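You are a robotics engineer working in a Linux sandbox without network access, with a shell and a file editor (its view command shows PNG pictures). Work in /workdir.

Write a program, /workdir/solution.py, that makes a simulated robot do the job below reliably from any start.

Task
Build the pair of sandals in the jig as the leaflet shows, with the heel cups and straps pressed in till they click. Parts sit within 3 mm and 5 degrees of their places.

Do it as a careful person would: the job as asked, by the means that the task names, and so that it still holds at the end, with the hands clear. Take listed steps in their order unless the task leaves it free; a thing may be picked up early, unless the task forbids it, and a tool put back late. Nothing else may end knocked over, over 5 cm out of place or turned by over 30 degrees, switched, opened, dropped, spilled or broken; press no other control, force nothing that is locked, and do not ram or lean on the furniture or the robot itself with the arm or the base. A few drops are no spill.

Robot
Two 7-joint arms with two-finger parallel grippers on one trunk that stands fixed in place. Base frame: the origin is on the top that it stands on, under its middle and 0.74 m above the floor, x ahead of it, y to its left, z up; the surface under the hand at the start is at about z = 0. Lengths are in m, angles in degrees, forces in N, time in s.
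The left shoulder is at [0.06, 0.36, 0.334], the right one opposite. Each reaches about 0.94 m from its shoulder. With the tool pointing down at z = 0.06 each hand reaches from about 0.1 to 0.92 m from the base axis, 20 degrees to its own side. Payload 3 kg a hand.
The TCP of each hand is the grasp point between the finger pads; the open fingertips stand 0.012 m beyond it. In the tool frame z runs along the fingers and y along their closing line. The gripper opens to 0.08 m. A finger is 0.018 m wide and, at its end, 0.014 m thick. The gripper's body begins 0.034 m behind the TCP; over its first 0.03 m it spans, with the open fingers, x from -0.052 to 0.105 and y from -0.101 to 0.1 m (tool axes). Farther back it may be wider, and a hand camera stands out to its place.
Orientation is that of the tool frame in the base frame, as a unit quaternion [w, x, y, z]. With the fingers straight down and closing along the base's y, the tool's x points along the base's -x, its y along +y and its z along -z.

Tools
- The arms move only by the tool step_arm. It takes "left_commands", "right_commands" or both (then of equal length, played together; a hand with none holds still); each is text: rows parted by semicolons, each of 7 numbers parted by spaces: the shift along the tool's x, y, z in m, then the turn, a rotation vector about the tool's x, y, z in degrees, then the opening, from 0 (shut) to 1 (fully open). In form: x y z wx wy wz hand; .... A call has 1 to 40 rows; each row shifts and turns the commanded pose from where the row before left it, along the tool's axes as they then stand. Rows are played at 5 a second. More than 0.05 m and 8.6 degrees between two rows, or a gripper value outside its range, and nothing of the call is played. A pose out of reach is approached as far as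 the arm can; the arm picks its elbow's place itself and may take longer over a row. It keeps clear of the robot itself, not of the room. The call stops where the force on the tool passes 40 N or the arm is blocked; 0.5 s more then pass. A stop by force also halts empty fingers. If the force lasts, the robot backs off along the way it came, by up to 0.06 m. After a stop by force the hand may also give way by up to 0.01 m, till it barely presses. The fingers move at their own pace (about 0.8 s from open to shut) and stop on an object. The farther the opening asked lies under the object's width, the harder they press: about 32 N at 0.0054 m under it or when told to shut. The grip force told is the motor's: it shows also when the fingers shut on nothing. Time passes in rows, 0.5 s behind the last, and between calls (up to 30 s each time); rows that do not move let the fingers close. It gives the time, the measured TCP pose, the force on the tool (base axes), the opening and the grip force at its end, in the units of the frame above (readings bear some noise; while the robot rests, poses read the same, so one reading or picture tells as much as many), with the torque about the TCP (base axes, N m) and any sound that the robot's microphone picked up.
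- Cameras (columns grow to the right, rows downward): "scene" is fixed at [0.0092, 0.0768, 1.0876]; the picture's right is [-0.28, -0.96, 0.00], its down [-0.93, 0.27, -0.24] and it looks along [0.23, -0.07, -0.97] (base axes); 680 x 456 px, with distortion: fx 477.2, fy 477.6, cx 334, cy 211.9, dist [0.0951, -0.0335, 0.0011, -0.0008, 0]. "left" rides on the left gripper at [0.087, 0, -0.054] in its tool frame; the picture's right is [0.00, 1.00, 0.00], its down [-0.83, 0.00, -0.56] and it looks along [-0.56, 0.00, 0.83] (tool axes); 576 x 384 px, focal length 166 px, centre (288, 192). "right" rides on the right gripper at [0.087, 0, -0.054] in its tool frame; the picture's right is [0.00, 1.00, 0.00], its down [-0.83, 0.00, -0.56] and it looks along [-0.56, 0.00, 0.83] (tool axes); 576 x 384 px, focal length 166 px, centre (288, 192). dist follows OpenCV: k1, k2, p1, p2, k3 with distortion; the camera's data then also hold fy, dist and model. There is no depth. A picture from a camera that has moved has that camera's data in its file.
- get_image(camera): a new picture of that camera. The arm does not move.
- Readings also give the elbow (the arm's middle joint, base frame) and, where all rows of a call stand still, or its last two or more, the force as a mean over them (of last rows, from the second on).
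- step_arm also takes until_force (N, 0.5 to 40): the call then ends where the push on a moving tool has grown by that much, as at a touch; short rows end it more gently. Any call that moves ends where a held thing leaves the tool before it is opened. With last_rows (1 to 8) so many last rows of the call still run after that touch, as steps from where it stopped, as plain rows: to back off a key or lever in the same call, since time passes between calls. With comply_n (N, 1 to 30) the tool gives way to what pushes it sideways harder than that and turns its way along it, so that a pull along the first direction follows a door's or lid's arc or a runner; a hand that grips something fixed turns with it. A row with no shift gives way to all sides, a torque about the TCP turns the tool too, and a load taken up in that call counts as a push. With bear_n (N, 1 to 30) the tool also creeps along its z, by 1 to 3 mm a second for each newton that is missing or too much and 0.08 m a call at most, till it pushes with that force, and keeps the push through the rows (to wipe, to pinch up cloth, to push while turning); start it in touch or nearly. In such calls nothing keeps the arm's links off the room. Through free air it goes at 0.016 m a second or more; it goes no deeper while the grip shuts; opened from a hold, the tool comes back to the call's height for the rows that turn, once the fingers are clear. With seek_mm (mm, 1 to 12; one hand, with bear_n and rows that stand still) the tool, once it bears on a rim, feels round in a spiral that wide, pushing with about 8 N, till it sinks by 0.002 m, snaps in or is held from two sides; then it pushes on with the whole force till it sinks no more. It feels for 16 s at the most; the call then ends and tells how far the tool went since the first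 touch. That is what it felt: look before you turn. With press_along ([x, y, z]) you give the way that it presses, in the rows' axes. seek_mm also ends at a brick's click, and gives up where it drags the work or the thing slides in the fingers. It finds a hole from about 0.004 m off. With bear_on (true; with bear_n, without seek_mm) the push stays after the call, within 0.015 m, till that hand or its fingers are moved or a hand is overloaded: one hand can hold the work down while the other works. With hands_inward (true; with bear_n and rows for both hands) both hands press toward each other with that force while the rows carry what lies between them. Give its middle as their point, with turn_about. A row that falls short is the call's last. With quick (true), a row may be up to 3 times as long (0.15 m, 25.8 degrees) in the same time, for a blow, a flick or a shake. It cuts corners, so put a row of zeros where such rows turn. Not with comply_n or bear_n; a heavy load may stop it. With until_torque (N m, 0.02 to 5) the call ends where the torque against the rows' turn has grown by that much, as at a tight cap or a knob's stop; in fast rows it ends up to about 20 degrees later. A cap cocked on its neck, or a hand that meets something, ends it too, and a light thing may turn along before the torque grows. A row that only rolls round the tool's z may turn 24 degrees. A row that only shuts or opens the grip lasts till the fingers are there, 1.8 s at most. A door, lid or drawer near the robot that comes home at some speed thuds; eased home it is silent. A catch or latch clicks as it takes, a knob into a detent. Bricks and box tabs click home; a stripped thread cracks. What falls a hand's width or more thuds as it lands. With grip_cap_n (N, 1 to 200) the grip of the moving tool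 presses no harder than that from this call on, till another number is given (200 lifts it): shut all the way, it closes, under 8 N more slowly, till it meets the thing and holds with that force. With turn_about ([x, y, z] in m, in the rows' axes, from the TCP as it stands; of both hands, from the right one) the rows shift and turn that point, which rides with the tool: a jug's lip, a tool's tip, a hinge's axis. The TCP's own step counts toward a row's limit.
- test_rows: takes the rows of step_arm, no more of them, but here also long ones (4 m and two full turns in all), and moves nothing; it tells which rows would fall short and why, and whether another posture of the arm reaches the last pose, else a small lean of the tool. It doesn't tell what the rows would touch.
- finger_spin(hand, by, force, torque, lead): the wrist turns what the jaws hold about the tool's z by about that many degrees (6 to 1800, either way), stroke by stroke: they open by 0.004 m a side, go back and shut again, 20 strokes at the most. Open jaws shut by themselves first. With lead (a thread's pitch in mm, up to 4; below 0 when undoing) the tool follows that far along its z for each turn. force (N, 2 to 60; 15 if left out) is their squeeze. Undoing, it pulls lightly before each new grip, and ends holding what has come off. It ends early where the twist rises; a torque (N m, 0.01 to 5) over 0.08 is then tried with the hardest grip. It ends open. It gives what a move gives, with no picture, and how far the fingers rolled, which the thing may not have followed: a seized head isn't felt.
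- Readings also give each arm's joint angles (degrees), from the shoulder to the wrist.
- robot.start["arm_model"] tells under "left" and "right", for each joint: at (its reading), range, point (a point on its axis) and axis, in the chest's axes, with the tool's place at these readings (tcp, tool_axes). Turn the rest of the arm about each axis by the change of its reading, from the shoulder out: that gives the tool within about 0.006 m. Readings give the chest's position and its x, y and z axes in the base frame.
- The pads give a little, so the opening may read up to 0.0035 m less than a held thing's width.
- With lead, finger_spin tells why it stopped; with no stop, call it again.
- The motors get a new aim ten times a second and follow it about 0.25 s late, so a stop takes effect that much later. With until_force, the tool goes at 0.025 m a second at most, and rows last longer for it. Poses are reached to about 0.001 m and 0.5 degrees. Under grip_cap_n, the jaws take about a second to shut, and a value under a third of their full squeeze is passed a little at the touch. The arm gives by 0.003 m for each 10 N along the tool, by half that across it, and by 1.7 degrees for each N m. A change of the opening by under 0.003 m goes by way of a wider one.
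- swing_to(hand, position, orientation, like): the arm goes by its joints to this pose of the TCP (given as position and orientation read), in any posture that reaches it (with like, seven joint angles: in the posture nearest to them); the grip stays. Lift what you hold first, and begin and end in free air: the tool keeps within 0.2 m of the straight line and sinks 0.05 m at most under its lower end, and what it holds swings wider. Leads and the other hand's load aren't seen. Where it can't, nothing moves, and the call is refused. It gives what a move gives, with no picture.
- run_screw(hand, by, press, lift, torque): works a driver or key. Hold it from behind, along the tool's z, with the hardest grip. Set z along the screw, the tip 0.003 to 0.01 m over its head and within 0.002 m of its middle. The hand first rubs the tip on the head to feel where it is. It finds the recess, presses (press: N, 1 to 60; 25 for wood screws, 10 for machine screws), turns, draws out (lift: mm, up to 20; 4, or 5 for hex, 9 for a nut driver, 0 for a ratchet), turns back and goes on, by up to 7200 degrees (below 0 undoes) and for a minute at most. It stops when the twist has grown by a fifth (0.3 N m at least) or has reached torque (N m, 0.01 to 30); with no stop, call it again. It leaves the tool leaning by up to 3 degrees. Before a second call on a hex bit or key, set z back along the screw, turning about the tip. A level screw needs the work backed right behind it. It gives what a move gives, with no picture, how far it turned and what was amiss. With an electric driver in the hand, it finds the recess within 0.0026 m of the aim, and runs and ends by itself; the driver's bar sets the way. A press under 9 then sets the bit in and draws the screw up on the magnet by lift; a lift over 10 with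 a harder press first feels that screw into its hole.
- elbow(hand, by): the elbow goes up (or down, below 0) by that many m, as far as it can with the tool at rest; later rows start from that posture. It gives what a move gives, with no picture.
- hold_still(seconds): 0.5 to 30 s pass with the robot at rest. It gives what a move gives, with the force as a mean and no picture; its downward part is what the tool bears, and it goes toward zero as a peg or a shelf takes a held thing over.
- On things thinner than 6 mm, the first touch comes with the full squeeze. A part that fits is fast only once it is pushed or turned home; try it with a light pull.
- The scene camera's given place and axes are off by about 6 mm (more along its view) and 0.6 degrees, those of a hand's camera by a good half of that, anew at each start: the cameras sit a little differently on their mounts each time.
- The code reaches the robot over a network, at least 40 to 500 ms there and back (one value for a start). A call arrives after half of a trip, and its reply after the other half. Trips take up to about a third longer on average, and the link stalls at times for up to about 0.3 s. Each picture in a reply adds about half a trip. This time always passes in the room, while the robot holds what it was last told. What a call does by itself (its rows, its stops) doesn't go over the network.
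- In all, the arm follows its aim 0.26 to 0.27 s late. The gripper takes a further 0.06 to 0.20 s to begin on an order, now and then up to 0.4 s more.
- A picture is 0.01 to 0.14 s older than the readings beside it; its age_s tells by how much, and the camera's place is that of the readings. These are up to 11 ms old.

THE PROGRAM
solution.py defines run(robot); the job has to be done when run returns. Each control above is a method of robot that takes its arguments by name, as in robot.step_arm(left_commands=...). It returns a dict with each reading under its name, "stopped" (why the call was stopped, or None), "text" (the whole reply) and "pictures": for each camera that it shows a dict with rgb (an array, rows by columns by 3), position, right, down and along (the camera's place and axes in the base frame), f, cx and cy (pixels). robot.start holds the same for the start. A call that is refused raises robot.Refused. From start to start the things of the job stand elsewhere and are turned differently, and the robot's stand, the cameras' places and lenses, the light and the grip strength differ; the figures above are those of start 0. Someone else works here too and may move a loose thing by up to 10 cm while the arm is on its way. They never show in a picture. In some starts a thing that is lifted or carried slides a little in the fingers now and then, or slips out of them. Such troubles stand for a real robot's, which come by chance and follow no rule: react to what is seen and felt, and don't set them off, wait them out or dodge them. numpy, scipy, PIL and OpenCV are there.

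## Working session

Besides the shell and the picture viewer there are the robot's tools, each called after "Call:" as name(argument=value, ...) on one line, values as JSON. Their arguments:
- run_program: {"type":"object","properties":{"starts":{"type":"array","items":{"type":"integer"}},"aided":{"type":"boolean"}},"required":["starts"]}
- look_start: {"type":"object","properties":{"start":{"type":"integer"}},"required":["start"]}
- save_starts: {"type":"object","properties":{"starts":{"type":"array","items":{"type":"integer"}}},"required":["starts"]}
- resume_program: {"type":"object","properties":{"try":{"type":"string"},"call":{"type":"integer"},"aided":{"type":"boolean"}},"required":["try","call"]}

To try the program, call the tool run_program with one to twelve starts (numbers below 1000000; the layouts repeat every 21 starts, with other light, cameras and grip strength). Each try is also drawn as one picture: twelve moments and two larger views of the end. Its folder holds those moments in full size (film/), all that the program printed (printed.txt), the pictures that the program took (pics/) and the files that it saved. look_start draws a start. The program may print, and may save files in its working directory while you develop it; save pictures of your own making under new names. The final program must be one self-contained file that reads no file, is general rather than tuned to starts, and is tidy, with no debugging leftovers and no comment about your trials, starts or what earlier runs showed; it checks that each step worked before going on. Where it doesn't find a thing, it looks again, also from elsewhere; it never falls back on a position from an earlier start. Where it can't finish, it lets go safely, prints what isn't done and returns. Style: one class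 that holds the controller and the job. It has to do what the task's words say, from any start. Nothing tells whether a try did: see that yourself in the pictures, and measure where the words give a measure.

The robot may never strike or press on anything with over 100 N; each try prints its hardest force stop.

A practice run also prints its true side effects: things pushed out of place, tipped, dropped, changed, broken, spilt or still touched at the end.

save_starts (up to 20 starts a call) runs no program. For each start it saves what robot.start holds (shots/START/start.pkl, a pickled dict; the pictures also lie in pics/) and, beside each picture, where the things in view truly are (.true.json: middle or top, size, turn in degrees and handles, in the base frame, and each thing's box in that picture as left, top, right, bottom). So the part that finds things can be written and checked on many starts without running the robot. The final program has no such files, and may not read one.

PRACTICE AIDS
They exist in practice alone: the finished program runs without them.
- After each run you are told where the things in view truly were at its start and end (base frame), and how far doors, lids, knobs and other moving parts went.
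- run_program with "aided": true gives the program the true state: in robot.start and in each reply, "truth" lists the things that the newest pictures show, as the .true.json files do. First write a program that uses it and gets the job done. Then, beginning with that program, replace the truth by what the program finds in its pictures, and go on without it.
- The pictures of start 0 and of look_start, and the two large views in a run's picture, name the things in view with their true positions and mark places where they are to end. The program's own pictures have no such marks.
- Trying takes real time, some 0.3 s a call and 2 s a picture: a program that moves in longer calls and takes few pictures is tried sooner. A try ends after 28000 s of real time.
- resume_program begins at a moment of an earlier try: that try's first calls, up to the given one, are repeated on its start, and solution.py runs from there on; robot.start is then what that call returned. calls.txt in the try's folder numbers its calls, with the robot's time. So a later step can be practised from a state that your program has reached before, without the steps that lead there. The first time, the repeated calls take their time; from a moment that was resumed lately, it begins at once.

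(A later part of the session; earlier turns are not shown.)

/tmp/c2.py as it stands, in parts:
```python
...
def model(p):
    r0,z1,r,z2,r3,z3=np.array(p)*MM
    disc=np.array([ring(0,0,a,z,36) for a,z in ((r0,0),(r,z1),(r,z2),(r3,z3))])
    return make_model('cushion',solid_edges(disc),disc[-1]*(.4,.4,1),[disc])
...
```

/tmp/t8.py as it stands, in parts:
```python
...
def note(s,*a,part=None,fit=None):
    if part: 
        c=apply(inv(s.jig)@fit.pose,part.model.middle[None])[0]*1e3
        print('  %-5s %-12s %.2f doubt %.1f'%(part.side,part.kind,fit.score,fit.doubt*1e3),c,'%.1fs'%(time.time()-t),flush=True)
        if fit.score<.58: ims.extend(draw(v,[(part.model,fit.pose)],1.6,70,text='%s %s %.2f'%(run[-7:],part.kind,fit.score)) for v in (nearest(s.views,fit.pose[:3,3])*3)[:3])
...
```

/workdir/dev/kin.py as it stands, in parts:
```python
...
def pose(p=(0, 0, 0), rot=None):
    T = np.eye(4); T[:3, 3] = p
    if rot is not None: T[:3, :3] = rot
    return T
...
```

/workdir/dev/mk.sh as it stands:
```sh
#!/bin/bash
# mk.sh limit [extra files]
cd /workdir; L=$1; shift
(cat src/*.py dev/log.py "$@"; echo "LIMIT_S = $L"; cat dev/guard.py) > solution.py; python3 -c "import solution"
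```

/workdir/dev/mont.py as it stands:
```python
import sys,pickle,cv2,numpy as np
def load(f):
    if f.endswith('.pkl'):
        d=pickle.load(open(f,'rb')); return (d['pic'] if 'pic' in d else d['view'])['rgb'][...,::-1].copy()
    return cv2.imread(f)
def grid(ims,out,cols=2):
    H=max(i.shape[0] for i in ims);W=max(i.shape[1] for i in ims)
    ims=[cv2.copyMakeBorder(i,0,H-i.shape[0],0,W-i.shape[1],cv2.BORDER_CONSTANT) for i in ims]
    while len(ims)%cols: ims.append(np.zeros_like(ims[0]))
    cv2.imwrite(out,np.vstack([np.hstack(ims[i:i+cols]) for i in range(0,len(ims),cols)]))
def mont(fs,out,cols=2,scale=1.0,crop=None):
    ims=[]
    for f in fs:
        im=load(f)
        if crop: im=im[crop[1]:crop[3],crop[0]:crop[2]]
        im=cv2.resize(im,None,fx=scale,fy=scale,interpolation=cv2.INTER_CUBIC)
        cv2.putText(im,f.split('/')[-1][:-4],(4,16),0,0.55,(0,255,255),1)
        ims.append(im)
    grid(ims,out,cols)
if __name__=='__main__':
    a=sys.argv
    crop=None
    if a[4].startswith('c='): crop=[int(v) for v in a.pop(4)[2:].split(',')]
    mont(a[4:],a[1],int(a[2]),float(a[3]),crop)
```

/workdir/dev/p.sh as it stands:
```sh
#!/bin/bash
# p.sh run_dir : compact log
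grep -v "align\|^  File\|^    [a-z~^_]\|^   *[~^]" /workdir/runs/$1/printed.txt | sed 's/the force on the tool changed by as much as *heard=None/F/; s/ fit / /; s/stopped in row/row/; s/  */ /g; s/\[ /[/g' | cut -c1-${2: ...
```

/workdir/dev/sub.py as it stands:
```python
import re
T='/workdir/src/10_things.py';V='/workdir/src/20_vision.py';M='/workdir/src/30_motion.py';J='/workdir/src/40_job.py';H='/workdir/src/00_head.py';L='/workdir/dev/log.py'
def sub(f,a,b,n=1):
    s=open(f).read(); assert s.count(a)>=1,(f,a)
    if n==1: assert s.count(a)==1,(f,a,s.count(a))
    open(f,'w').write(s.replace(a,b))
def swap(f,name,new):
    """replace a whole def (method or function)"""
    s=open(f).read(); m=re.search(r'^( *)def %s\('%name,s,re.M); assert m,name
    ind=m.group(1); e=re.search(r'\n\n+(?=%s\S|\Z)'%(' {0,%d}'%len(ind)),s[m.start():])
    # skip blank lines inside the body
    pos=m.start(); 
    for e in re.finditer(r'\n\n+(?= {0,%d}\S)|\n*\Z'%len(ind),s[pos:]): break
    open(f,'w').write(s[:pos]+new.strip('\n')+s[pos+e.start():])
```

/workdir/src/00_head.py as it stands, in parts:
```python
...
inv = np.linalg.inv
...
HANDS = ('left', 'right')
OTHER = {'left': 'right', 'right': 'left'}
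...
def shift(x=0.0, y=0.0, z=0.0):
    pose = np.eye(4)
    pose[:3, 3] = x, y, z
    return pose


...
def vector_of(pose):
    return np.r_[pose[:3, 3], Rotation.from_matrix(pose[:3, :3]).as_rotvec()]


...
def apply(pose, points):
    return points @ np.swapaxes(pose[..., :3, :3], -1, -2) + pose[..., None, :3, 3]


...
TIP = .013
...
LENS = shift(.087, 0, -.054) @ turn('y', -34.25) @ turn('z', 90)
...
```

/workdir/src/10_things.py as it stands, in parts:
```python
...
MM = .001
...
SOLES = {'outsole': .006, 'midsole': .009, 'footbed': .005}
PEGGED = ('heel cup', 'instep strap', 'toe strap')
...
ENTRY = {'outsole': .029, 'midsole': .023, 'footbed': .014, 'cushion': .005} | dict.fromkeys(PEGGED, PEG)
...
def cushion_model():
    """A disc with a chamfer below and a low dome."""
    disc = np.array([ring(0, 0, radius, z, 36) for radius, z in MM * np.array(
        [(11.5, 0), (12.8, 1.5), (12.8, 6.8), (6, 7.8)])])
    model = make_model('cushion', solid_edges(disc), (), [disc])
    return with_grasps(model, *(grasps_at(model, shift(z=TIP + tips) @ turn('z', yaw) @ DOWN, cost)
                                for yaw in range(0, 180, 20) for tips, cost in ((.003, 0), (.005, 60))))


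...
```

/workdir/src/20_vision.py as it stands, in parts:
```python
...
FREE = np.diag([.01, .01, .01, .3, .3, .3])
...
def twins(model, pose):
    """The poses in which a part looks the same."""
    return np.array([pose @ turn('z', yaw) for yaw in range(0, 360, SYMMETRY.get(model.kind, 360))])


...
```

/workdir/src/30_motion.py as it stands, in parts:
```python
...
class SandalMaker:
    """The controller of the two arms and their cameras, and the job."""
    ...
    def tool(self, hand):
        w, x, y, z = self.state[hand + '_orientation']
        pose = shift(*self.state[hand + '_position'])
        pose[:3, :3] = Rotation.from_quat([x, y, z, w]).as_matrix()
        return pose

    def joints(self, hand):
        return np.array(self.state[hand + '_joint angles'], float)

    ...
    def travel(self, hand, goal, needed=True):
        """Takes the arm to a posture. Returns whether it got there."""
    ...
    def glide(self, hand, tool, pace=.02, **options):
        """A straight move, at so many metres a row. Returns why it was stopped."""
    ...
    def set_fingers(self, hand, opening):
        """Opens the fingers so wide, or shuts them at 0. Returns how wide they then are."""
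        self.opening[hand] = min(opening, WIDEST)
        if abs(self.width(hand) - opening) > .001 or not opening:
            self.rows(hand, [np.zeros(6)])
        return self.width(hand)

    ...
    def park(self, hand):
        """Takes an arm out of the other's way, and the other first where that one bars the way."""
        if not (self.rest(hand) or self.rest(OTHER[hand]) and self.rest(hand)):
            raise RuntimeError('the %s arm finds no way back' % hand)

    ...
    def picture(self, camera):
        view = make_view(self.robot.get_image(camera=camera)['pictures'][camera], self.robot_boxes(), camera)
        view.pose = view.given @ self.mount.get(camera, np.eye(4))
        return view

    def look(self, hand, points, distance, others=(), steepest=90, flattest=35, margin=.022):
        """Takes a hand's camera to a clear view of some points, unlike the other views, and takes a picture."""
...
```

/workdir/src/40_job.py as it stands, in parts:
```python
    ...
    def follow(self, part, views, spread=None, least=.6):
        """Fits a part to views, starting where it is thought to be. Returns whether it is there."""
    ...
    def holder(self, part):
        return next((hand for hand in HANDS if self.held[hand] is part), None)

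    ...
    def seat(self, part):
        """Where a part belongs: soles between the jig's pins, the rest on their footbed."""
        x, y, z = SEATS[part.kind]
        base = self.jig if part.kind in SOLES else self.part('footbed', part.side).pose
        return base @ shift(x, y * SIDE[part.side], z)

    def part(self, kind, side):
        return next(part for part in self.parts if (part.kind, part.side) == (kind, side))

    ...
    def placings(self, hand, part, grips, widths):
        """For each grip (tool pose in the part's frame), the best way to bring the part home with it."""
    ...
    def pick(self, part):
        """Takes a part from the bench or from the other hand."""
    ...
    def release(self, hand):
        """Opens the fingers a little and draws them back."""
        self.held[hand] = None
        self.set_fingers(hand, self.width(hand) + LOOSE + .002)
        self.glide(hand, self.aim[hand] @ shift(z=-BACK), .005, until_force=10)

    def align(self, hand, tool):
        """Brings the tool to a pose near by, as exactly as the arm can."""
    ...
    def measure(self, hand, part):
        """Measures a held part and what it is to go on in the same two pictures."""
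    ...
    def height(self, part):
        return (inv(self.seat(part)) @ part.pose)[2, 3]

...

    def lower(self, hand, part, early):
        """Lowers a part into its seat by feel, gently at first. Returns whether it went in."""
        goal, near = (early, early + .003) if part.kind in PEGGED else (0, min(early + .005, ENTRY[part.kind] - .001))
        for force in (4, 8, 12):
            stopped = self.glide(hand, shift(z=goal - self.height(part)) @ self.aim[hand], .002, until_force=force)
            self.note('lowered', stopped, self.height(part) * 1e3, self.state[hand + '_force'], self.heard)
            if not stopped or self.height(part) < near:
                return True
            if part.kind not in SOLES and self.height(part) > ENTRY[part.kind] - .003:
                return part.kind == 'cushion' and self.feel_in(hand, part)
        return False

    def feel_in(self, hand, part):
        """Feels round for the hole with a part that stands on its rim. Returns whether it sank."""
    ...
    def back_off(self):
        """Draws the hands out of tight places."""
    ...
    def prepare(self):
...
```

```bash
cd /workdir; dev/p.sh 020_start8 150 | sed -n '8,75p'
```

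```text
==== left cushion from call 211
 359 c211 pick plan right 12 65.57 onward 45.06 width 0.0256 tool z [0.001 0.0015 -1. ]
 379 c217 f001 left cushion 0.7916 doubt 0.936 moved 0.5219 [-114.3 155.6 15.6 0.1 -0.1 1.1]
 384 c220 gripped right 0.0246 0.0256 [0.0001 -0.0001 0.0003 -0.0019 0.0023 -0.0031] [-0.1, 0.0, -0.5]
 389 c223 f002 left cushion 0.7393 doubt 2.77 moved 1.198 [-114.2 156.1 79.7 0.1 -0.4 1.3]
 397 c230 f003 left cushion 0.8039 doubt 0.891 moved 1.037 [-62.5 51.3 58.5 0.7 0.1 20. ]
 397 c230 f004 left footbed 0.8736 doubt 0.244 moved 0.9662 [1.2 52. 35.9 0.1 0.1 -0.2]
 402 c235 f005 left cushion 0.8272 doubt 0.8709 moved 0.6951 [-61.3 51.7 45. -1.1 0.4 20.1]
 402 c235 f006 left footbed 0.8733 doubt 0.2708 moved 0.2407 [1.2 52. 36. 0.1 0.1 -0.2]
 404 c238 f007 left cushion 0.8234 doubt 0.8588 moved 0.5346 [-62.6 51.8 43.6 0.8 -0.2 20. ]
 404 c238 f008 left footbed 0.8919 doubt 0.2645 moved 0.2964 [1.2 51.9 35.9 0.2 0.1 -0.2]
 c242 step_arm stopped=row 4 (right hand): F
 410 c242 lowered row 4 (right hand): 4.062 [-0.9, 0.2, -0.2] 
 c243 step_arm stopped=row 2 (right hand): the force on the tool passed its limit at 40 heard=None
 416 c243 felt 4.062 3.652 [-1.0958 2.1219] [-0.2, -0.4, 1.0] ["ol's z of: [180.0, -230.0]\nthe right tool went since the first touch: [-0.0017, 0.002
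 421 c248 f009 left cushion 0.8155 doubt 2.574 moved 0.964 [-62.9 53.9 50.5 -0.4 -0.5 19.1]
 421 c248 f010 left footbed 0.8826 doubt 0.2451 moved 1.555 [1.1 52.6 36. 0.1 0.2 -0.7]
 424 c251 f011 left cushion 0.8091 doubt 2.598 moved 1.04 [-62.5 51.9 44.7 -0.8 0.3 19.1]
 424 c251 f012 left footbed 0.8681 doubt 0.2832 moved 0.1714 [1.1 52.7 36. 0.2 0.2 -0.7]
 428 c256 f013 left cushion 0.8022 doubt 2.498 moved 1.09 [-61.4 51.4 44.7 0. 0.1 19.1]
 428 c256 f014 left footbed 0.8829 doubt 0.2695 moved 0.2223 [1.1 52.5 35.9 0.2 0.2 -0.7]
 c259 step_arm stopped=row 4 (right hand): F
 433 c259 lowered row 4 (right hand): 4.511 [-0.1, -0.7, 0.2] 
 c260 step_arm stopped=row 2 (right hand): the force on the tool passed its limit at 40 heard=None
 437 c260 felt 4.511 4.308 [0.9815 2.0292] [0.6, -0.9, 0.9] ["tool's z of: [180.0, -230.0]\nthe right tool went since the first touch: [0.0007, 0.0012
 453 c267 f015 left cushion 0.8222 doubt 0.9946 moved 1.414 [-60.4 55.7 50.2 2.6 -0.8 19.2]
 453 c267 f016 left footbed 0.8673 doubt 0.2597 moved 1.348 [1.3 53.3 35.8 0.1 0.1 -1. ]
 456 c270 f017 left cushion 0.7784 doubt 0.9196 moved 0.5891 [-61.7 53.1 44.6 -0.1 0. 19.2]
 456 c270 f018 left footbed 0.8581 doubt 0.2946 moved 0.3904 [1.7 53.4 35.9 0.1 0.1 -1. ]
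 460 c275 f019 left cushion 0.7786 doubt 1.011 moved 0.6318 [-61.7 53.8 43.6 0.3 -0.2 19.2]
 460 c275 f020 left footbed 0.846 doubt 0.301 moved 0.2728 [1.5 53.3 35.8 0.1 0.1 -1. ]
 c276 step_arm stopped=row 4 (right hand): F
 463 c276 lowered row 4 (right hand): 4.323 [-0.1, -0.2, 0.4] 
 480 c277 felt 4.323 4.319 [-0.7997 -2.0586] [-2.5, 0.4, 8.3] ["force: 21.4\nright_joint angles: [39.5, 21.6, 16.4, 140.7, -15.7, 20.6, -7.1]\nright_e
Trying again: there is no room to put the cushion down.
 set_down:1519 <- place:1565 <- complete:1649
 502 c289 f021 left cushion 0.7989 doubt 1.153 moved 1.097 [-61.6 54.5 58.5 -1.7 0.2 39. ]
 502 c289 f022 left footbed 0.8216 doubt 0.261 moved 3.322 [1.3 52.1 35.9 0.1 0.2 0.3]
 508 c294 f023 left cushion 0.7952 doubt 1.09 moved 0.6066 [-62. 51.2 44.5 -0.3 -0.1 40.4]
 508 c294 f024 left footbed 0.8432 doubt 0.299 moved 0.4654 [1.2 51.8 36.1 -0. 0.1 0.2]
 c295 step_arm stopped=row 5 (right hand): F
 511 c295 lowered row 5 (right hand): 4.057 [-0.6, 0.5, 0.3] 
 528 c296 felt 4.057 3.957 [1.2641 -2.0049] [3.5, 0.0, 7.5] ["_force: 20.8\nright_joint angles: [47.6, 20.6, 9.1, 142.1, -8.6, 17.8, -33.9]\nright_elb
 535 c302 f025 left cushion 0.8232 doubt 0.8852 moved 0.845 [-64.3 48.7 47.2 -1.7 0.1 38.1]
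 535 c302 f026 left footbed 0.8961 doubt 0.2644 moved 0.5465 [1.5 51.8 35.9 -0.1 0.1 0.5]
 538 c305 f027 left cushion 0.8029 doubt 0.933 moved 0.4425 [-61.5 50.6 43.8 -0.7 -0. 40.6]
 538 c305 f028 left footbed 0.8871 doubt 0.2801 moved 0.3743 [1.6 51.5 35.8 -0.1 0. 0.5]
 c306 step_arm stopped=row 4 (right hand): F
 541 c306 lowered row 4 (right hand): 4.613 [0.8, -0.4, 0.0] 
 558 c307 felt 4.613 4.205 [-1.0317 -0.3696] [0.7, 0.2, 7.8] ["orce: 20.1\nright_joint angles: [45.5, 20.5, 11.0, 143.0, -7.8, 15.9, -33.2]\nright_elb
 570 c315 f029 left cushion 0.7927 doubt 1.488 moved 0.6679 [-63.7 50. 46.9 -0. -0.6 36.4]
 570 c315 f030 left footbed 0.8358 doubt 0.3626 moved 1.227 [1.3 52.3 35.7 -0. -0.1 0.3]
 573 c318 f031 left cushion 0.7728 doubt 1.932 moved 0.9469 [-61.3 50.7 43.7 -0.3 -0.2 40.1]
 573 c318 f032 left footbed 0.8806 doubt 0.38 moved 0.3365 [1.4 52.3 35.8 -0. -0.2 0.2]
 c319 step_arm stopped=row 4 (right hand): F
 577 c319 lowered row 4 (right hand): 5.83 [0.3, -0.1, 0.2] 
 c320 step_arm stopped=row 2 (right hand): the force on the tool passed its limit at 40 heard=None
 583 c320 felt 5.83 5.137 [-2.3523 0.3253] [0.7, -0.6, 0.0] ["e tool's z of: [200.0, -160.0]\nthe right tool went since the first touch: [-0.0024, 0.0
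 c324 step_arm stopped=row 18 (right hand): F
Trying again: the cushion does not go in.
 place:1566 <- complete:1649
 622 c338 f033 left cushion 0.8507 doubt 3.608 moved 1.715 [-225.9 118.1 -0.8 0.1 -0.1 -0.2]
 622 c338 pick plan right 33 100.6 onward 45.08 width 0.0256 tool z [0.0014 0.0017 -1. ]
 636 c343 f034 left cushion 0.7554 doubt 0.9907 moved 0.848 [-226.1 118.8 -0.5 -0. -0.2 139.8]
 641 c346 gripped right 0.0244 0.0256 [-0.0004 0.0001 0.0005 0.0017 0.0047 -0.0001] [-0.1, 0.1, 0.1]
 646 c349 f035 left cushion 0.8201 doubt 2.622 moved 0.6342 [-225.4 118.2 63.1 -0.1 0.1 139.9]
 653 c355 f036 left cushion 0.7673 doubt 1.186 moved 0.5375 [-61.4 51.5 58.8 0.3 -1.3 100.1]
 653 c355 f037 left footbed 0.8442 doubt 0.2682 moved 1.811 [-0. 53.3 36. 0.1 0. 0.2]
```

```bash
cd /workdir; export OMP_NUM_THREADS=1 OPENBLAS_NUM_THREADS=1; python3 - <<'E'
exec(open('dev/sub.py').read())
swap(J,'feel_in','')
swap(J,'lower','''
    def lower(self, hand, part, early):
        """Lowers a part into its seat by feel, gently at first. Returns whether it went in."""
        goal, near = (early, early + .003) if part.kind in PEGGED else (0, early + .005)
        for force in (4, 8, 12):
            stopped = self.glide(hand, shift(z=goal - self.height(part)) @ self.aim[hand], .002, until_force=force)
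            self.note('lowered', stopped, self.height(part) * 1e3, self.state[hand + '_force'], self.heard)
            if not stopped or self.height(part) < near:
                return True
            if part.kind not in SOLES and self.height(part) > ENTRY[part.kind] - .003:
                break
        return False
''')
s=open(J).read(); s=re.sub(r'\n\n\n+(    def )',r'\n\n\1',s); open(J,'w').write(s)
E
cat > dev/x2.py <<'E'
def _x(s):
    s.prepare()
    p=s.part('cushion','left'); s.pick(p); h=s.holder(p); w=OTHER[h]
    plan=s.placings(h,p,inv(p.in_hand)[None],np.array([p.width])); twin=plan.twins[0]
    s.park(w); s.travel(h,plan.joints[0])
    watched = np.vstack([apply(s.seat(p) @ shift(z=up), p.model.cloud[::4]) for up in (.02, .025)])
    s.look(w,watched,.16,[SimpleNamespace(pose=s.tool(h)@LENS)],55,20,.035)
    def rel(): return np.round(vector_of(inv(s.seat(p)@twin)@p.pose)*[1e3,1e3,1e3,57,57,57],1)
    for off in [(0,0),(1,0),(0,1),(-1.5,0),(0,-1.5),(2.2,0),(0,2.2),(-3,0),(0,-3)]:
        for k in range(2):
            s.measure(h,p); s.align(h,s.seat(p)@twin@shift(off[0]*MM,off[1]*MM,.008)@inv(p.in_hand))
        st=s.glide(h,shift(z=-.008)@s.aim[h],.001,until_force=3)
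        tips=(inv(s.seat(p))@s.tool(h)@shift(z=TIP))[2,3]
        print('TRY',off,'stop at',rel(),'tips',round(tips*1e3,1),bool(st))
        s.release(h); s.follow(p,[s.picture(c) for c in HANDS],FREE,.3); print('   lies',rel())
        if p.pose[2,2]<.997 or s.height(p)>.0012:
            o=p.pose[:3,3]-s.seat(p)[:3,3]; o[2]=0
            s.set_fingers(h,0); t=s.tool(h).copy(); t[:3,3]=p.pose[:3,3]+[0,0,.014+TIP]; s.align(h,t)
            s.glide(h,shift(z=-.014)@s.aim[h],.001,until_force=3)
            st=s.glide(h,shift(*(-o*1.3+[0,0,-.002]))@s.aim[h],.001,until_force=8)
            print('   dragged',bool(st),s.state[h+'_force'],o*1e3)
            s.glide(h,shift(z=.035)@s.aim[h],.01); s.set_fingers(h,.036)
            s.follow(p,[s.picture(c) for c in HANDS],FREE,.3); print('   now lies',rel())
        s.set_fingers(h,.038)
        t=s.tool(h).copy(); t[:2,3]=p.pose[:2,3]; t[2,3]=s.seat(p)[2,3]+TIP+.012; s.align(h,t)
        s.glide(h,shift(z=-.009)@s.aim[h],.001,until_force=3); print('   tips touch at',(inv(s.seat(p))@s.tool(h)@shift(z=TIP))[2,3]*1e3)
        s.glide(h,shift(z=.0005)@s.aim[h]); p.width=s.set_fingers(h,0); print('   width',p.width)
        p.in_hand=inv(s.tool(h))@p.pose; s.held[h]=p; s.glide(h,shift(z=.015)@s.aim[h],.003)
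SandalMaker.run=_x
E
dev/mk.sh 900 dev/x2.py
```

```text
(no output)
```

Call:
resume_program(try="017_start8", call=211)

```text
start 8: the program crashed; ended at 446 s after 57 calls; force stops 0; side effects: sd pad left is still touched; picture: runs/021_start8/film.png
truly, at the start (base frame, m): left sandal outsole middle [0.412, 0.365, 0.02], turned 0.0 degrees; left sandal midsole middle [0.412, 0.17, 0.022], turned 0.0 degrees; left sandal footbed middle [0.412, 0.268, 0.02], turned 0.0 degrees; heel cushion middle [0.252, 0.145, 0.021], turned -90.0 degrees; right sandal outsole middle [0.412, -0.385, 0.02], turned 0.0 degrees; right sandal midsole middle [0.412, -0.19, 0.022], turned 0.0 degrees; right sandal footbed middle [0.412, -0.288, 0.02], turned 0.0 degrees; heel cushion middle [0.252, -0.165, 0.021], turned -90.0 degrees; heel cup middle [0.169, -0.01, 0.025], turned -167.0 degrees; instep strap middle [0.174, 0.193, 0.01], turned -74.0 degrees; toe strap middle [0.243, 0.427, 0.023], turned 93.0 degrees; heel cup middle [0.188, -0.289, 0.025], turned 19.0 degrees; instep strap middle [0.189, -0.147, 0.03], turned -130.0 degrees; toe strap middle [0.242, -0.484, 0.023], turned 118.0 degrees; sandal leaflet middle [0.637, -0.01, 0.133], turned -90.0 degrees; sandal jig middle [0.367, -0.01, 0.03], turned -90.0 degrees
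truly, at the end (base frame, m): left sandal outsole middle [0.367, 0.043, 0.024], turned 0.0 degrees; left sandal midsole middle [0.367, 0.043, 0.032], turned 0.0 degrees; left sandal footbed middle [0.367, 0.043, 0.039], turned 0.0 degrees; heel cushion middle [0.302, 0.044, 0.047], turned -77.0 degrees; right sandal outsole middle [0.368, -0.061, 0.024], turned 0.0 degrees; right sandal midsole middle [0.367, -0.063, 0.032], turned 0.0 degrees; right sandal footbed middle [0.367, -0.062, 0.039], turned 0.0 degrees; heel cushion middle [0.252, -0.165, 0.021], turned -90.0 degrees; heel cup middle [0.169, -0.01, 0.025], turned -167.0 degrees; instep strap middle [0.174, 0.193, 0.01], turned -74.0 degrees; toe strap middle [0.243, 0.427, 0.023], turned 93.0 degrees; heel cup middle [0.188, -0.289, 0.025], turned 19.0 degrees; instep strap middle [0.189, -0.147, 0.03], turned -130.0 degrees; sandal board middle [0.367, -0.01, 0.015], turned -90.0 degrees; sandal jig middle [0.367, -0.01, 0.03], turned -90.0 degrees; sandal leaflet middle [0.637, -0.01, 0.133], turned -90.0 degrees
the force on the tool changed by as much as  heard=None
   tips touch at 5.009055570304898
   width 0.0238
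  421 c249 f008 fit left cushion 0.8579 doubt 0.8394 moved 0.9883 [-62.2  50.4  50.7  -0.4  -0.2  19.8]
  421 c249 f009 fit left footbed 0.8958 doubt 0.2411 moved 0.7727 [ 1.  51.5 35.9  0.1  0.1  0.1]
  423 c250  align [-0.0581 -0.4567 -0.0852] 0.2599
  423 c252 f010 fit left cushion 0.858 doubt 0.9404 moved 0.905 [-60.8  51.   44.8  -0.4   0.2  20.4]
  423 c252 f011 fit left footbed 0.8882 doubt 0.2615 moved 0.1656 [ 1.  51.6 36.   0.1  0.2  0.1]
  426 c253  align [-0.2834  0.2135 -0.6959] 0.2553
  427 c254  align [-0.2834  0.2135  0.4041] 0.2553
      c255 step_arm stopped=stopped in row 6 (right hand): the force on the tool changed by as much as  heard=None
TRY (1, 0) stop at [ 0.7 -0.1  4.3 -0.1 -0.1  0.2] tips 9.7 True
  433 c259 f012 fit left cushion 0.7649 doubt 3.477 moved 3.318 [-61.1  52.   37.4  -0.   -0.1   0.6]
   lies [ 1.2  0.8  1.2 -0.2 -0.2  0.5]
  436 c261  align [ 0.0833 -0.0303 -0.1987] 1.31e-15
      c262 step_arm stopped=stopped in row 9 (right hand): the force on the tool changed by as much as  heard=None
   tips touch at 5.8257114381789865
   width 0.0241
  443 c267 f013 fit left cushion 0.6686 doubt 1.041 moved 1.522 [-60.9  50.7  53.1   1.4  -0.6  20.6]
  443 c267 f014 fit left footbed 0.8944 doubt 0.2428 moved 0.3164 [ 1.  51.8 36.1  0.1  0.1  0. ]
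real 110 s, cpu 19 s
Traceback (most recent call last):
  File "solution.py", line 1812, in run
    try: _inner(robot)
         ~~~~~~^^^^^^^
  File "solution.py", line 1771, in run
    SandalMaker(_Counted(robot)).run()
    ~~~~~~~~~~~~~~~~~~~~~~~~~~~~~~~~^^
  File "solution.py", line 1782, in _x
    s.measure(h,p); s.align(h,s.seat(p)@twin@shift(off[0]*MM,off[1]*MM,.008)@inv(p.in_hand))
                    ~~~~~~~^^^^^^^^^^^^^^^^^^^^^^^^^^^^^^^^^^^^^^^^^^^^^^^^^^^^^^^^^^^^^^^^^
  File "solution.py", line 1471, in align
    if not self.swing(hand, wish):
           ~~~~~~~~~~^^^^^^^^^^^^
  File "solution.py", line 1009, in swing
    self.check_hold(hand)
    ~~~~~~~~~~~~~~~^^^^^^
  File "solution.py", line 1105, in check_hold
    raise RuntimeError('the %s slipped out of the %s hand' % (part.model.kind, hand))
RuntimeError: the cushion slipped out of the right hand
```

```bash
cd /workdir; dev/p.sh 021_start8 150 | sed -n '2,22p'; python3 dev/mont.py v/a.png 2 1.3 runs/021_start8/f00[3789].jpg runs/021_start8/f01[23].jpg
```

```text
 359 c211 pick plan right 12 65.57 onward 45.06 width 0.0256 tool z [0.001 0.0015 -1. ]
 379 c217 f001 left cushion 0.7882 doubt 0.9533 moved 0.4113 [-114.2 155.4 15.6 0.1 -0.1 1.1]
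 385 c220 gripped right 0.0245 0.0256 [0.0001 -0.0009 -0.0003 -0.0027 -0.001 0.0015] [0.8, 0.8, -0.7]
 389 c223 f002 left cushion 0.6391 doubt 3.427 moved 1.333 [-113.2 156.2 79.1 1.7 -1.1 1. ]
 397 c230 f003 left cushion 0.7622 doubt 1.003 moved 1.572 [-61.8 50.5 59.8 -1.3 0.1 20. ]
 397 c230 f004 left footbed 0.8686 doubt 0.2507 moved 1.019 [1.1 51.9 36. 0. 0.1 -0.2]
 402 c235 f005 left cushion 0.7398 doubt 1.006 moved 1.779 [-63. 50.7 45.7 -3. 1.1 20. ]
 402 c235 f006 left footbed 0.8586 doubt 0.2666 moved 0.2324 [1. 51.9 36.1 0.1 0.1 -0.1]
 c237 step_arm stopped=row 6 (right hand): F
TRY (0, 0) stop at [-0.2 -0.3 4.3 -0.3 -0.1 0.1] tips 5.3 True
 410 c241 f007 left cushion 0.8274 doubt 3.945 moved 4.905 [-62.5 51.5 35.7 1.2 -0.7 19.8]
 lies [-0.4 0.3 -0.5 0.9 -1. -0.1]
 c244 step_arm stopped=row 9 (right hand): F
 tips touch at 5.009055570304898
 width 0.0238
 421 c249 f008 left cushion 0.8579 doubt 0.8394 moved 0.9883 [-62.2 50.4 50.7 -0.4 -0.2 19.8]
 421 c249 f009 left footbed 0.8958 doubt 0.2411 moved 0.7727 [1. 51.5 35.9 0.1 0.1 0.1]
 423 c252 f010 left cushion 0.858 doubt 0.9404 moved 0.905 [-60.8 51. 44.8 -0.4 0.2 20.4]
 423 c252 f011 left footbed 0.8882 doubt 0.2615 moved 0.1656 [1. 51.6 36. 0.1 0.2 0.1]
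 c255 step_arm stopped=row 6 (right hand): F
TRY (1, 0) stop at [0.7 -0.1 4.3 -0.1 -0.1 0.2] tips 9.7 True
```

View /workdir/v/a.png

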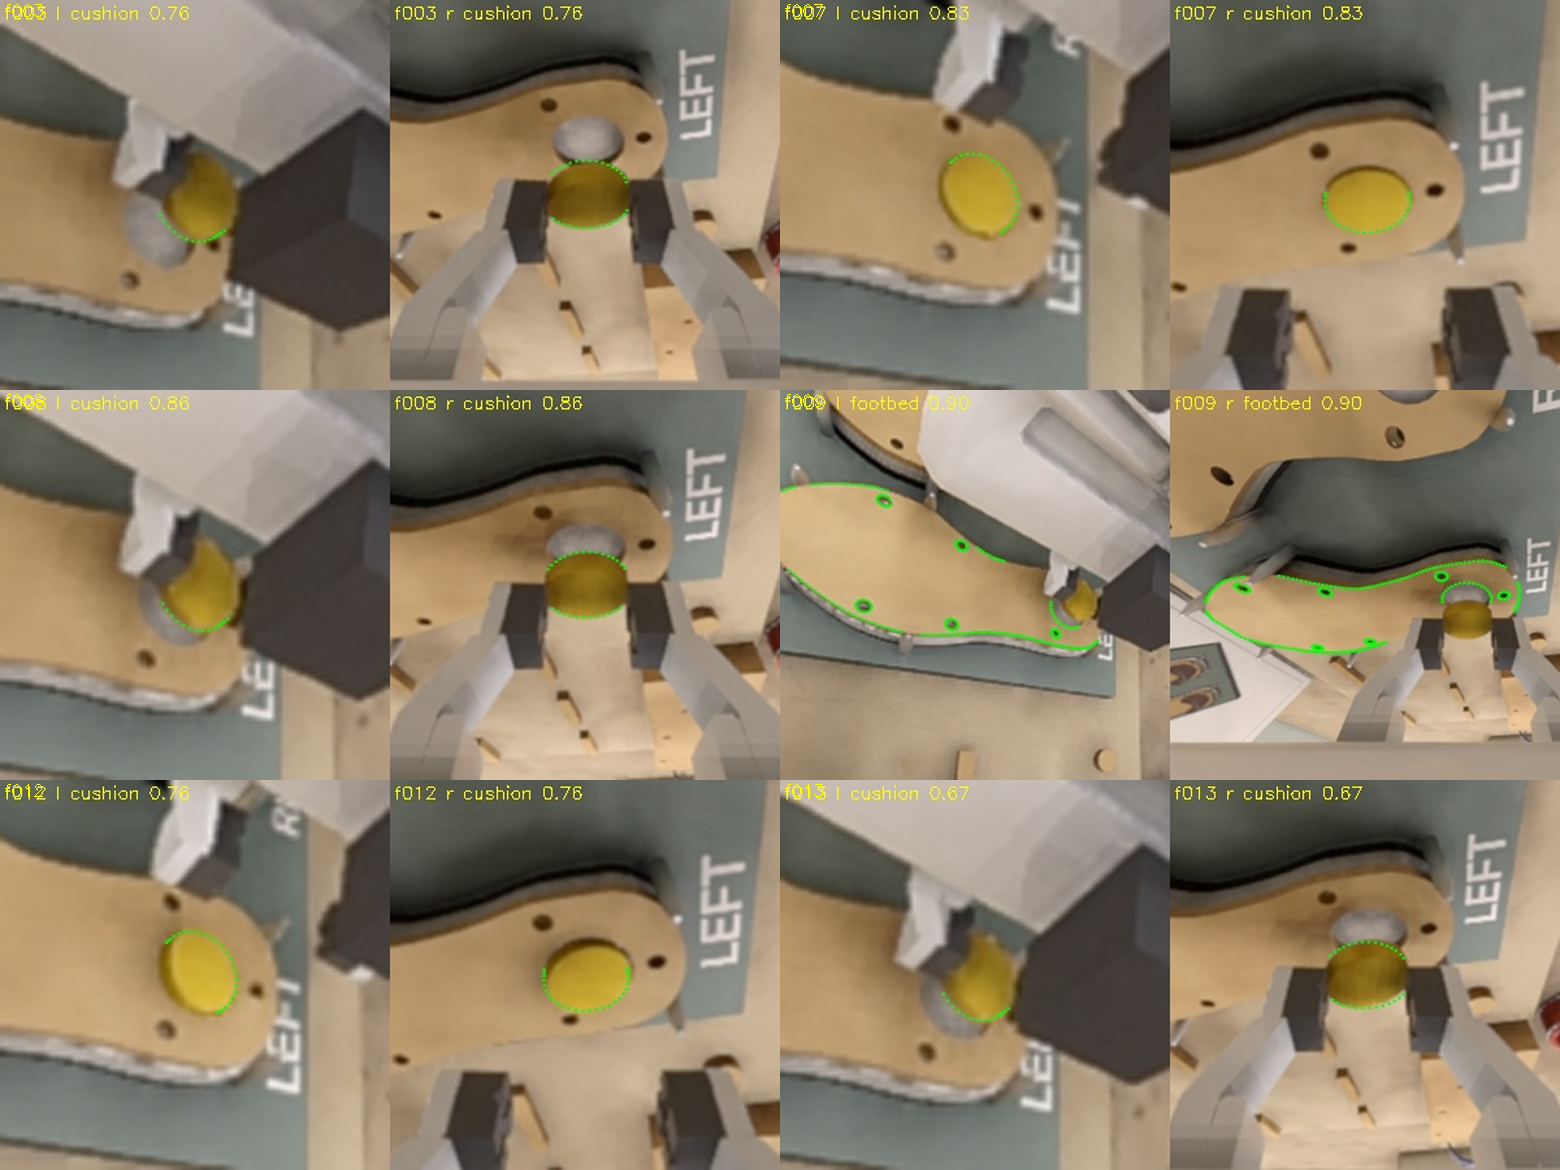

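```bash
cd /workdir; export OMP_NUM_THREADS=1 OPENBLAS_NUM_THREADS=1; python3 - <<'E'
exec(open('dev/sub.py').read())
sub(T,"for tips, cost in ((.003, 0), (.005, 60))","for tips, cost in ((.004, 0), (.0055, 60))")
E
cat > dev/x2.py <<'E'
def _x(s):
  s.prepare()
  for side,offs in (('left',[(0,1.5),(-2.2,0)]),('right',[(0,-3),(3,0)])):
   try:
    p=s.part('cushion',side); s.pick(p); h=s.holder(p); w=OTHER[h]
    plan=s.placings(h,p,inv(p.in_hand)[None],np.array([p.width])); twin=plan.twins[0]
    s.park(w); s.travel(h,plan.joints[0])
    watched = np.vstack([apply(s.seat(p) @ shift(z=up), p.model.cloud[::4]) for up in (.02, .025)])
    s.look(w,watched,.16,[SimpleNamespace(pose=s.tool(h)@LENS)],55,20,.035)
    def rel(): return np.round(vector_of(inv(s.seat(p)@twin)@p.pose)*[1e3,1e3,1e3,57,57,57],1)
    for off in offs:
        for k in range(2):
            s.measure(h,p); s.align(h,s.seat(p)@twin@shift(off[0]*MM,off[1]*MM,.008)@inv(p.in_hand))
        st=s.glide(h,shift(z=-.008)@s.aim[h],.001,until_force=3)
        tips=(inv(s.seat(p))@s.tool(h)@shift(z=TIP))[2,3]
        print('TRY',off,'stop at',rel(),'tips',round(tips*1e3,1),bool(st))
        s.release(h); vs=[s.picture(c) for c in HANDS]; s.follow(p,vs,FREE*1,.3); print('   lies',rel())
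        if p.pose[2,2]<.997 or s.height(p)>.0012:
            o=p.pose[:3,3]-s.seat(p)[:3,3]; o[2]=0
            s.set_fingers(h,0); t=s.tool(h).copy(); t[:3,3]=p.pose[:3,3]+[0,0,.014+TIP]; s.align(h,t)
            s.glide(h,shift(z=-.014)@s.aim[h],.001,until_force=3); print('   touch top at',(inv(s.seat(p))@s.tool(h)@shift(z=TIP))[2,3]*1e3)
            st=s.glide(h,shift(*(-o*1.3+[0,0,-.002]))@s.aim[h],.001,until_force=8)
            print('   dragged',bool(st),s.state[h+'_force'],o*1e3,(inv(s.seat(p))@s.tool(h)@shift(z=TIP))[2,3]*1e3)
            s.glide(h,shift(z=.035)@s.aim[h],.01); s.set_fingers(h,.036)
            s.follow(p,[s.picture(c) for c in HANDS],FREE*1,.3); print('   now lies',rel())
        if off is offs[-1]: break
        s.set_fingers(h,.038)
        t=s.tool(h).copy(); t[:2,3]=p.pose[:2,3]; t[2,3]=s.seat(p)[2,3]+TIP+.012; s.align(h,t)
        s.glide(h,shift(z=-.009)@s.aim[h],.001,until_force=3); print('   tips touch at',(inv(s.seat(p))@s.tool(h)@shift(z=TIP))[2,3]*1e3)
        p.width=s.set_fingers(h,0); print('   width',p.width)
        p.in_hand=inv(s.tool(h))@p.pose; s.held[h]=p; s.glide(h,shift(z=.015)@s.aim[h],.003)
   except RuntimeError as e: print(e); s.back_off()
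SandalMaker.run=_x
E
dev/mk.sh 900 dev/x2.py
```

```text
(no output)
```

Call:
resume_program(try="017_start8", call=211)

```text
start 8: the program ran to its end; ended at 538 s after 125 calls; force stops 0; side effects: none; picture: runs/022_start8/film.png
truly, at the start (base frame, m): left sandal outsole middle [0.412, 0.365, 0.02], turned 0.0 degrees; left sandal midsole middle [0.412, 0.17, 0.022], turned 0.0 degrees; left sandal footbed middle [0.412, 0.268, 0.02], turned 0.0 degrees; heel cushion middle [0.252, 0.145, 0.021], turned -90.0 degrees; right sandal outsole middle [0.412, -0.385, 0.02], turned 0.0 degrees; right sandal midsole middle [0.412, -0.19, 0.022], turned 0.0 degrees; right sandal footbed middle [0.412, -0.288, 0.02], turned 0.0 degrees; heel cushion middle [0.252, -0.165, 0.021], turned -90.0 degrees; heel cup middle [0.169, -0.01, 0.025], turned -167.0 degrees; instep strap middle [0.174, 0.193, 0.01], turned -74.0 degrees; toe strap middle [0.243, 0.427, 0.023], turned 93.0 degrees; heel cup middle [0.188, -0.289, 0.025], turned 19.0 degrees; instep strap middle [0.189, -0.147, 0.03], turned -130.0 degrees; toe strap middle [0.242, -0.484, 0.023], turned 118.0 degrees; sandal leaflet middle [0.637, -0.01, 0.133], turned -90.0 degrees; sandal jig middle [0.367, -0.01, 0.03], turned -90.0 degrees
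truly, at the end (base frame, m): left sandal outsole middle [0.367, 0.043, 0.024], turned 0.0 degrees; left sandal midsole middle [0.367, 0.043, 0.032], turned 0.0 degrees; left sandal footbed middle [0.367, 0.042, 0.039], turned 0.0 degrees; heel cushion middle [0.304, 0.042, 0.04], turned -72.0 degrees; right sandal outsole middle [0.368, -0.061, 0.024], turned 0.0 degrees; right sandal midsole middle [0.367, -0.062, 0.032], turned -1.0 degrees; right sandal footbed middle [0.367, -0.062, 0.039], turned 0.0 degrees; heel cushion middle [0.305, -0.062, 0.043], turned -113.0 degrees; heel cup middle [0.169, -0.01, 0.025], turned -167.0 degrees; instep strap middle [0.174, 0.193, 0.01], turned -74.0 degrees; toe strap middle [0.243, 0.427, 0.023], turned 93.0 degrees; heel cup middle [0.188, -0.289, 0.025], turned 19.0 degrees; instep strap middle [0.189, -0.147, 0.03], turned -130.0 degrees; toe strap middle [0.242, -0.484, 0.023], turned 118.0 degrees; sandal board middle [0.367, -0.01, 0.015], turned -90.0 degrees; sandal jig middle [0.367, -0.01, 0.03], turned -90.0 degrees
 0.5683  0.0154 -0.2209] 0.2271
      c296 step_arm stopped=stopped in row 6 (left hand): the force on the tool changed by as much as w heard=None
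TRY (0, -3) stop at [-0.2 -2.9  5.7  0.1 -0.1  0.2] tips 7.9 True
  493 c300 f021 fit right cushion 0.6432 doubt 3.605 moved 2.416 [-63.5 -51.9  41.9   2.6   0.8 -18.2]
   lies [-0.5 -0.9  6.2  2.3  1.3  2. ]
  496 c302  align [0.2187 0.2476 0.0084] 0.1785
      c303 step_arm stopped=stopped in row 10 (left hand): the force on the tool changed by as much as  heard=None
   touch top at 12.912326996410277
   dragged False [-1.5, 1.6, 6.4] [-0.7789 -0.6623  0.    ] 12.712417151523349
  503 c308 f022 fit right cushion 0.6493 doubt 3.525 moved 0.4926 [-63.7 -51.7  41.9   3.   -0.4 -16.6]
   now lies [-0.7 -0.7  6.2  2.9  0.2  3.6]
  507 c310  align [ 0.1886 -0.1157 -0.3098] 0.162
      c311 step_arm stopped=stopped in row 9 (left hand): the force on the tool changed by as much as w heard=None
   tips touch at 5.611891256460612
   width 0.0243
  513 c315 f023 fit right cushion 0.6473 doubt 0.9048 moved 2.053 [-63.5 -53.7  55.9   1.8  -0.7 -16.6]
  513 c315 f024 fit right footbed 0.8226 doubt 0.2119 moved 0.3705 [  0.6 -52.3  35.8   0.1  -0.2  -0.2]
  516 c316  align [-0.074  -0.0222 -0.8635] 0.2491
  517 c317  align [-0.174  -0.0222 -0.7635] 0.254
  518 c318  align [ 0.126   0.0778 -0.6635] 0.4391
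  518 c320 f025 fit right cushion 0.7006 doubt 0.7587 moved 1.263 [-59.7 -53.6  43.8  -0.6  -0.4 -20. ]
  518 c320 f026 fit right footbed 0.8212 doubt 0.2496 moved 0.1407 [  0.7 -52.4  35.8   0.1  -0.2  -0.2]
  520 c321  align [ 0.2674 -0.3462  0.1398] 0.1228
      c322 step_arm stopped=stopped in row 2 (left hand): the force on the tool changed by as much as w heard=None
TRY (3, 0) stop at [ 2.8 -0.1  7.9 -0.  -0.   0.1] tips 8.6 True
  525 c326 f027 fit right cushion 0.7038 doubt 3.12 moved 3.954 [-60.2 -50.9  41.6   5.6  -9.8 -18.5]
   lies [ 1.8  1.3  6.   7.  -8.5  1.7]
  528 c328  align [ 0.0579  0.3269 -0.6181] 5.433e-16
  529 c329  align [ 0.1579 -0.6731  0.5819] 5.433e-16
  530 c330  align [-0.3421  0.2269 -0.1181] 5.433e-16
      c331 step_arm stopped=stopped in row 9 (left hand): the force on the tool changed by as much as w heard=None
   touch top at 13.804404667936456
   dragged False [0.9, 0.7, 3.1] [2.1556 0.5505 0.    ] 13.310332805894461
  537 c336 f028 fit right cushion 0.742 doubt 3.172 moved 1.917 [-61.1 -51.   40.9   7.4 -11.9 -16.8]
   now lies [  1.    0.8   5.2   9.1 -10.2   3.3]
real 245 s, cpu 30 s
```

```bash
cd /workdir; dev/p.sh 022_start8 150 | grep -v "footbed\|stopped"
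```

```text
resuming /workdir/runs/020_start8/state_211.pkl 0.0
 359 c211 pick plan right 12 65.52 onward 45.02 width 0.02424 tool z [0.001 0.0015 -1. ]
 378 c217 f001 left cushion 0.782 doubt 0.9564 moved 0.8331 [-113.8 155.7 15.6 0.1 -0.1 1.1]
 384 c220 gripped right 0.0243 0.02424 [0.0001 0.0002 0.0003 -0.0021 0.0021 0.0024] [0.5, -0.6, 0.0]
 388 c223 f002 left cushion 0.7482 doubt 2.725 moved 0.9442 [-113.7 156.5 79.1 2.3 -1.2 1. ]
 396 c230 f003 left cushion 0.8353 doubt 0.8668 moved 1.915 [-63.4 50.8 59. -2.3 0.7 19.9]
 399 c233 f005 left cushion 0.8127 doubt 1.075 moved 0.6806 [-63.3 51.9 43.7 -0.2 0.4 20. ]
TRY (0, 1.5) stop at [-0.4 1.7 4.4 -0. -0.2 0.1] tips 7.0 True
 407 c239 f007 left cushion 0.7464 doubt 3.333 moved 2.951 [-61.4 53.5 38.5 -2.1 -5. 21.6]
 lies [1.2 2. 2.4 -3.1 -4.5 1.7]
 touch top at 11.516920382994831
 dragged False [0.0, -1.1, -1.8] [0.4686 2.2949 0. ] 10.127423653922817
 418 c248 f008 left cushion 0.8161 doubt 3.789 moved 3.686 [-62.4 52.4 35.6 2. 2. 20.2]
 now lies [-0.1 1.3 -0.5 2.1 1.5 0.3]
 tips touch at 4.915307087290028
 width 0.0241
 428 c255 f009 left cushion 0.8576 doubt 0.8199 moved 1.436 [-62.7 50.9 50.6 -0.1 2.6 20.1]
 430 c258 f011 left cushion 0.8459 doubt 0.8721 moved 0.8257 [-64.5 51.3 43.9 0.3 0. 19.7]
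TRY (-2.2, 0) stop at [-1.8 1. 4.5 0.2 -0.1 -0. ] tips 9.4 True
 438 c264 f013 left cushion 0.7932 doubt 3.264 moved 6.879 [-63.5 52.4 39. -12.8 16.1 17.1]
 lies [-1.3 1.5 2.8 -10. 17.7 -2.5]
 touch top at 8.504163753721565
 dragged True [0.1, -0.2, 0.7] [-1.7005 0.9523 0. ] 8.408908943270959
 452 c274 f014 left cushion 0.8314 doubt 3.747 moved 3.858 [-62.3 52.3 36.1 -7.7 9.6 18.3]
 now lies [-0.2 1. -0.1 -6. 10.6 -1.4]
 452 c274 pick plan left 25 87.33 onward 45.35 width 0.02424 tool z [0.001 -0.0026 -1. ]
 464 c279 f015 right cushion 0.7713 doubt 1.037 moved 0.919 [-114.3 -155.6 15.8 -0.3 -0.2 0. ]
 470 c282 gripped left 0.0242 0.02424 [-0.0002 0. -0.0001 0.0056 -0.0008 0.0011] [-0.4, 0.3, -0.3]
 474 c285 f016 right cushion 0.7909 doubt 2.987 moved 0.7242 [-113.7 -154.6 79.4 -0.7 -0.1 -0. ]
 482 c291 f017 right cushion 0.8447 doubt 0.7779 moved 1.29 [-63.1 -51.2 60.2 -0.9 0.3 -20.1]
 485 c294 f019 right cushion 0.8411 doubt 0.6596 moved 0.7015 [-64. -54.1 44. 0.9 0.4 -20.1]
TRY (0, -3) stop at [-0.2 -2.9 5.7 0.1 -0.1 0.2] tips 7.9 True
 493 c300 f021 right cushion 0.6432 doubt 3.605 moved 2.416 [-63.5 -51.9 41.9 2.6 0.8 -18.2]
 lies [-0.5 -0.9 6.2 2.3 1.3 2. ]
 touch top at 12.912326996410277
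 dragged False [-1.5, 1.6, 6.4] [-0.7789 -0.6623 0. ] 12.712417151523349
 503 c308 f022 right cushion 0.6493 doubt 3.525 moved 0.4926 [-63.7 -51.7 41.9 3. -0.4 -16.6]
 now lies [-0.7 -0.7 6.2 2.9 0.2 3.6]
 tips touch at 5.611891256460612
 width 0.0243
 513 c315 f023 right cushion 0.6473 doubt 0.9048 moved 2.053 [-63.5 -53.7 55.9 1.8 -0.7 -16.6]
 518 c320 f025 right cushion 0.7006 doubt 0.7587 moved 1.263 [-59.7 -53.6 43.8 -0.6 -0.4 -20. ]
TRY (3, 0) stop at [2.8 -0.1 7.9 -0. -0. 0.1] tips 8.6 True
 525 c326 f027 right cushion 0.7038 doubt 3.12 moved 3.954 [-60.2 -50.9 41.6 5.6 -9.8 -18.5]
 lies [1.8 1.3 6. 7. -8.5 1.7]
 touch top at 13.804404667936456
 dragged False [0.9, 0.7, 3.1] [2.1556 0.5505 0. ] 13.310332805894461
 537 c336 f028 right cushion 0.742 doubt 3.172 moved 1.917 [-61.1 -51. 40.9 7.4 -11.9 -16.8]
 now lies [1. 0.8 5.2 9.1 -10.2 3.3]
real 245 s, cpu 30 s
```

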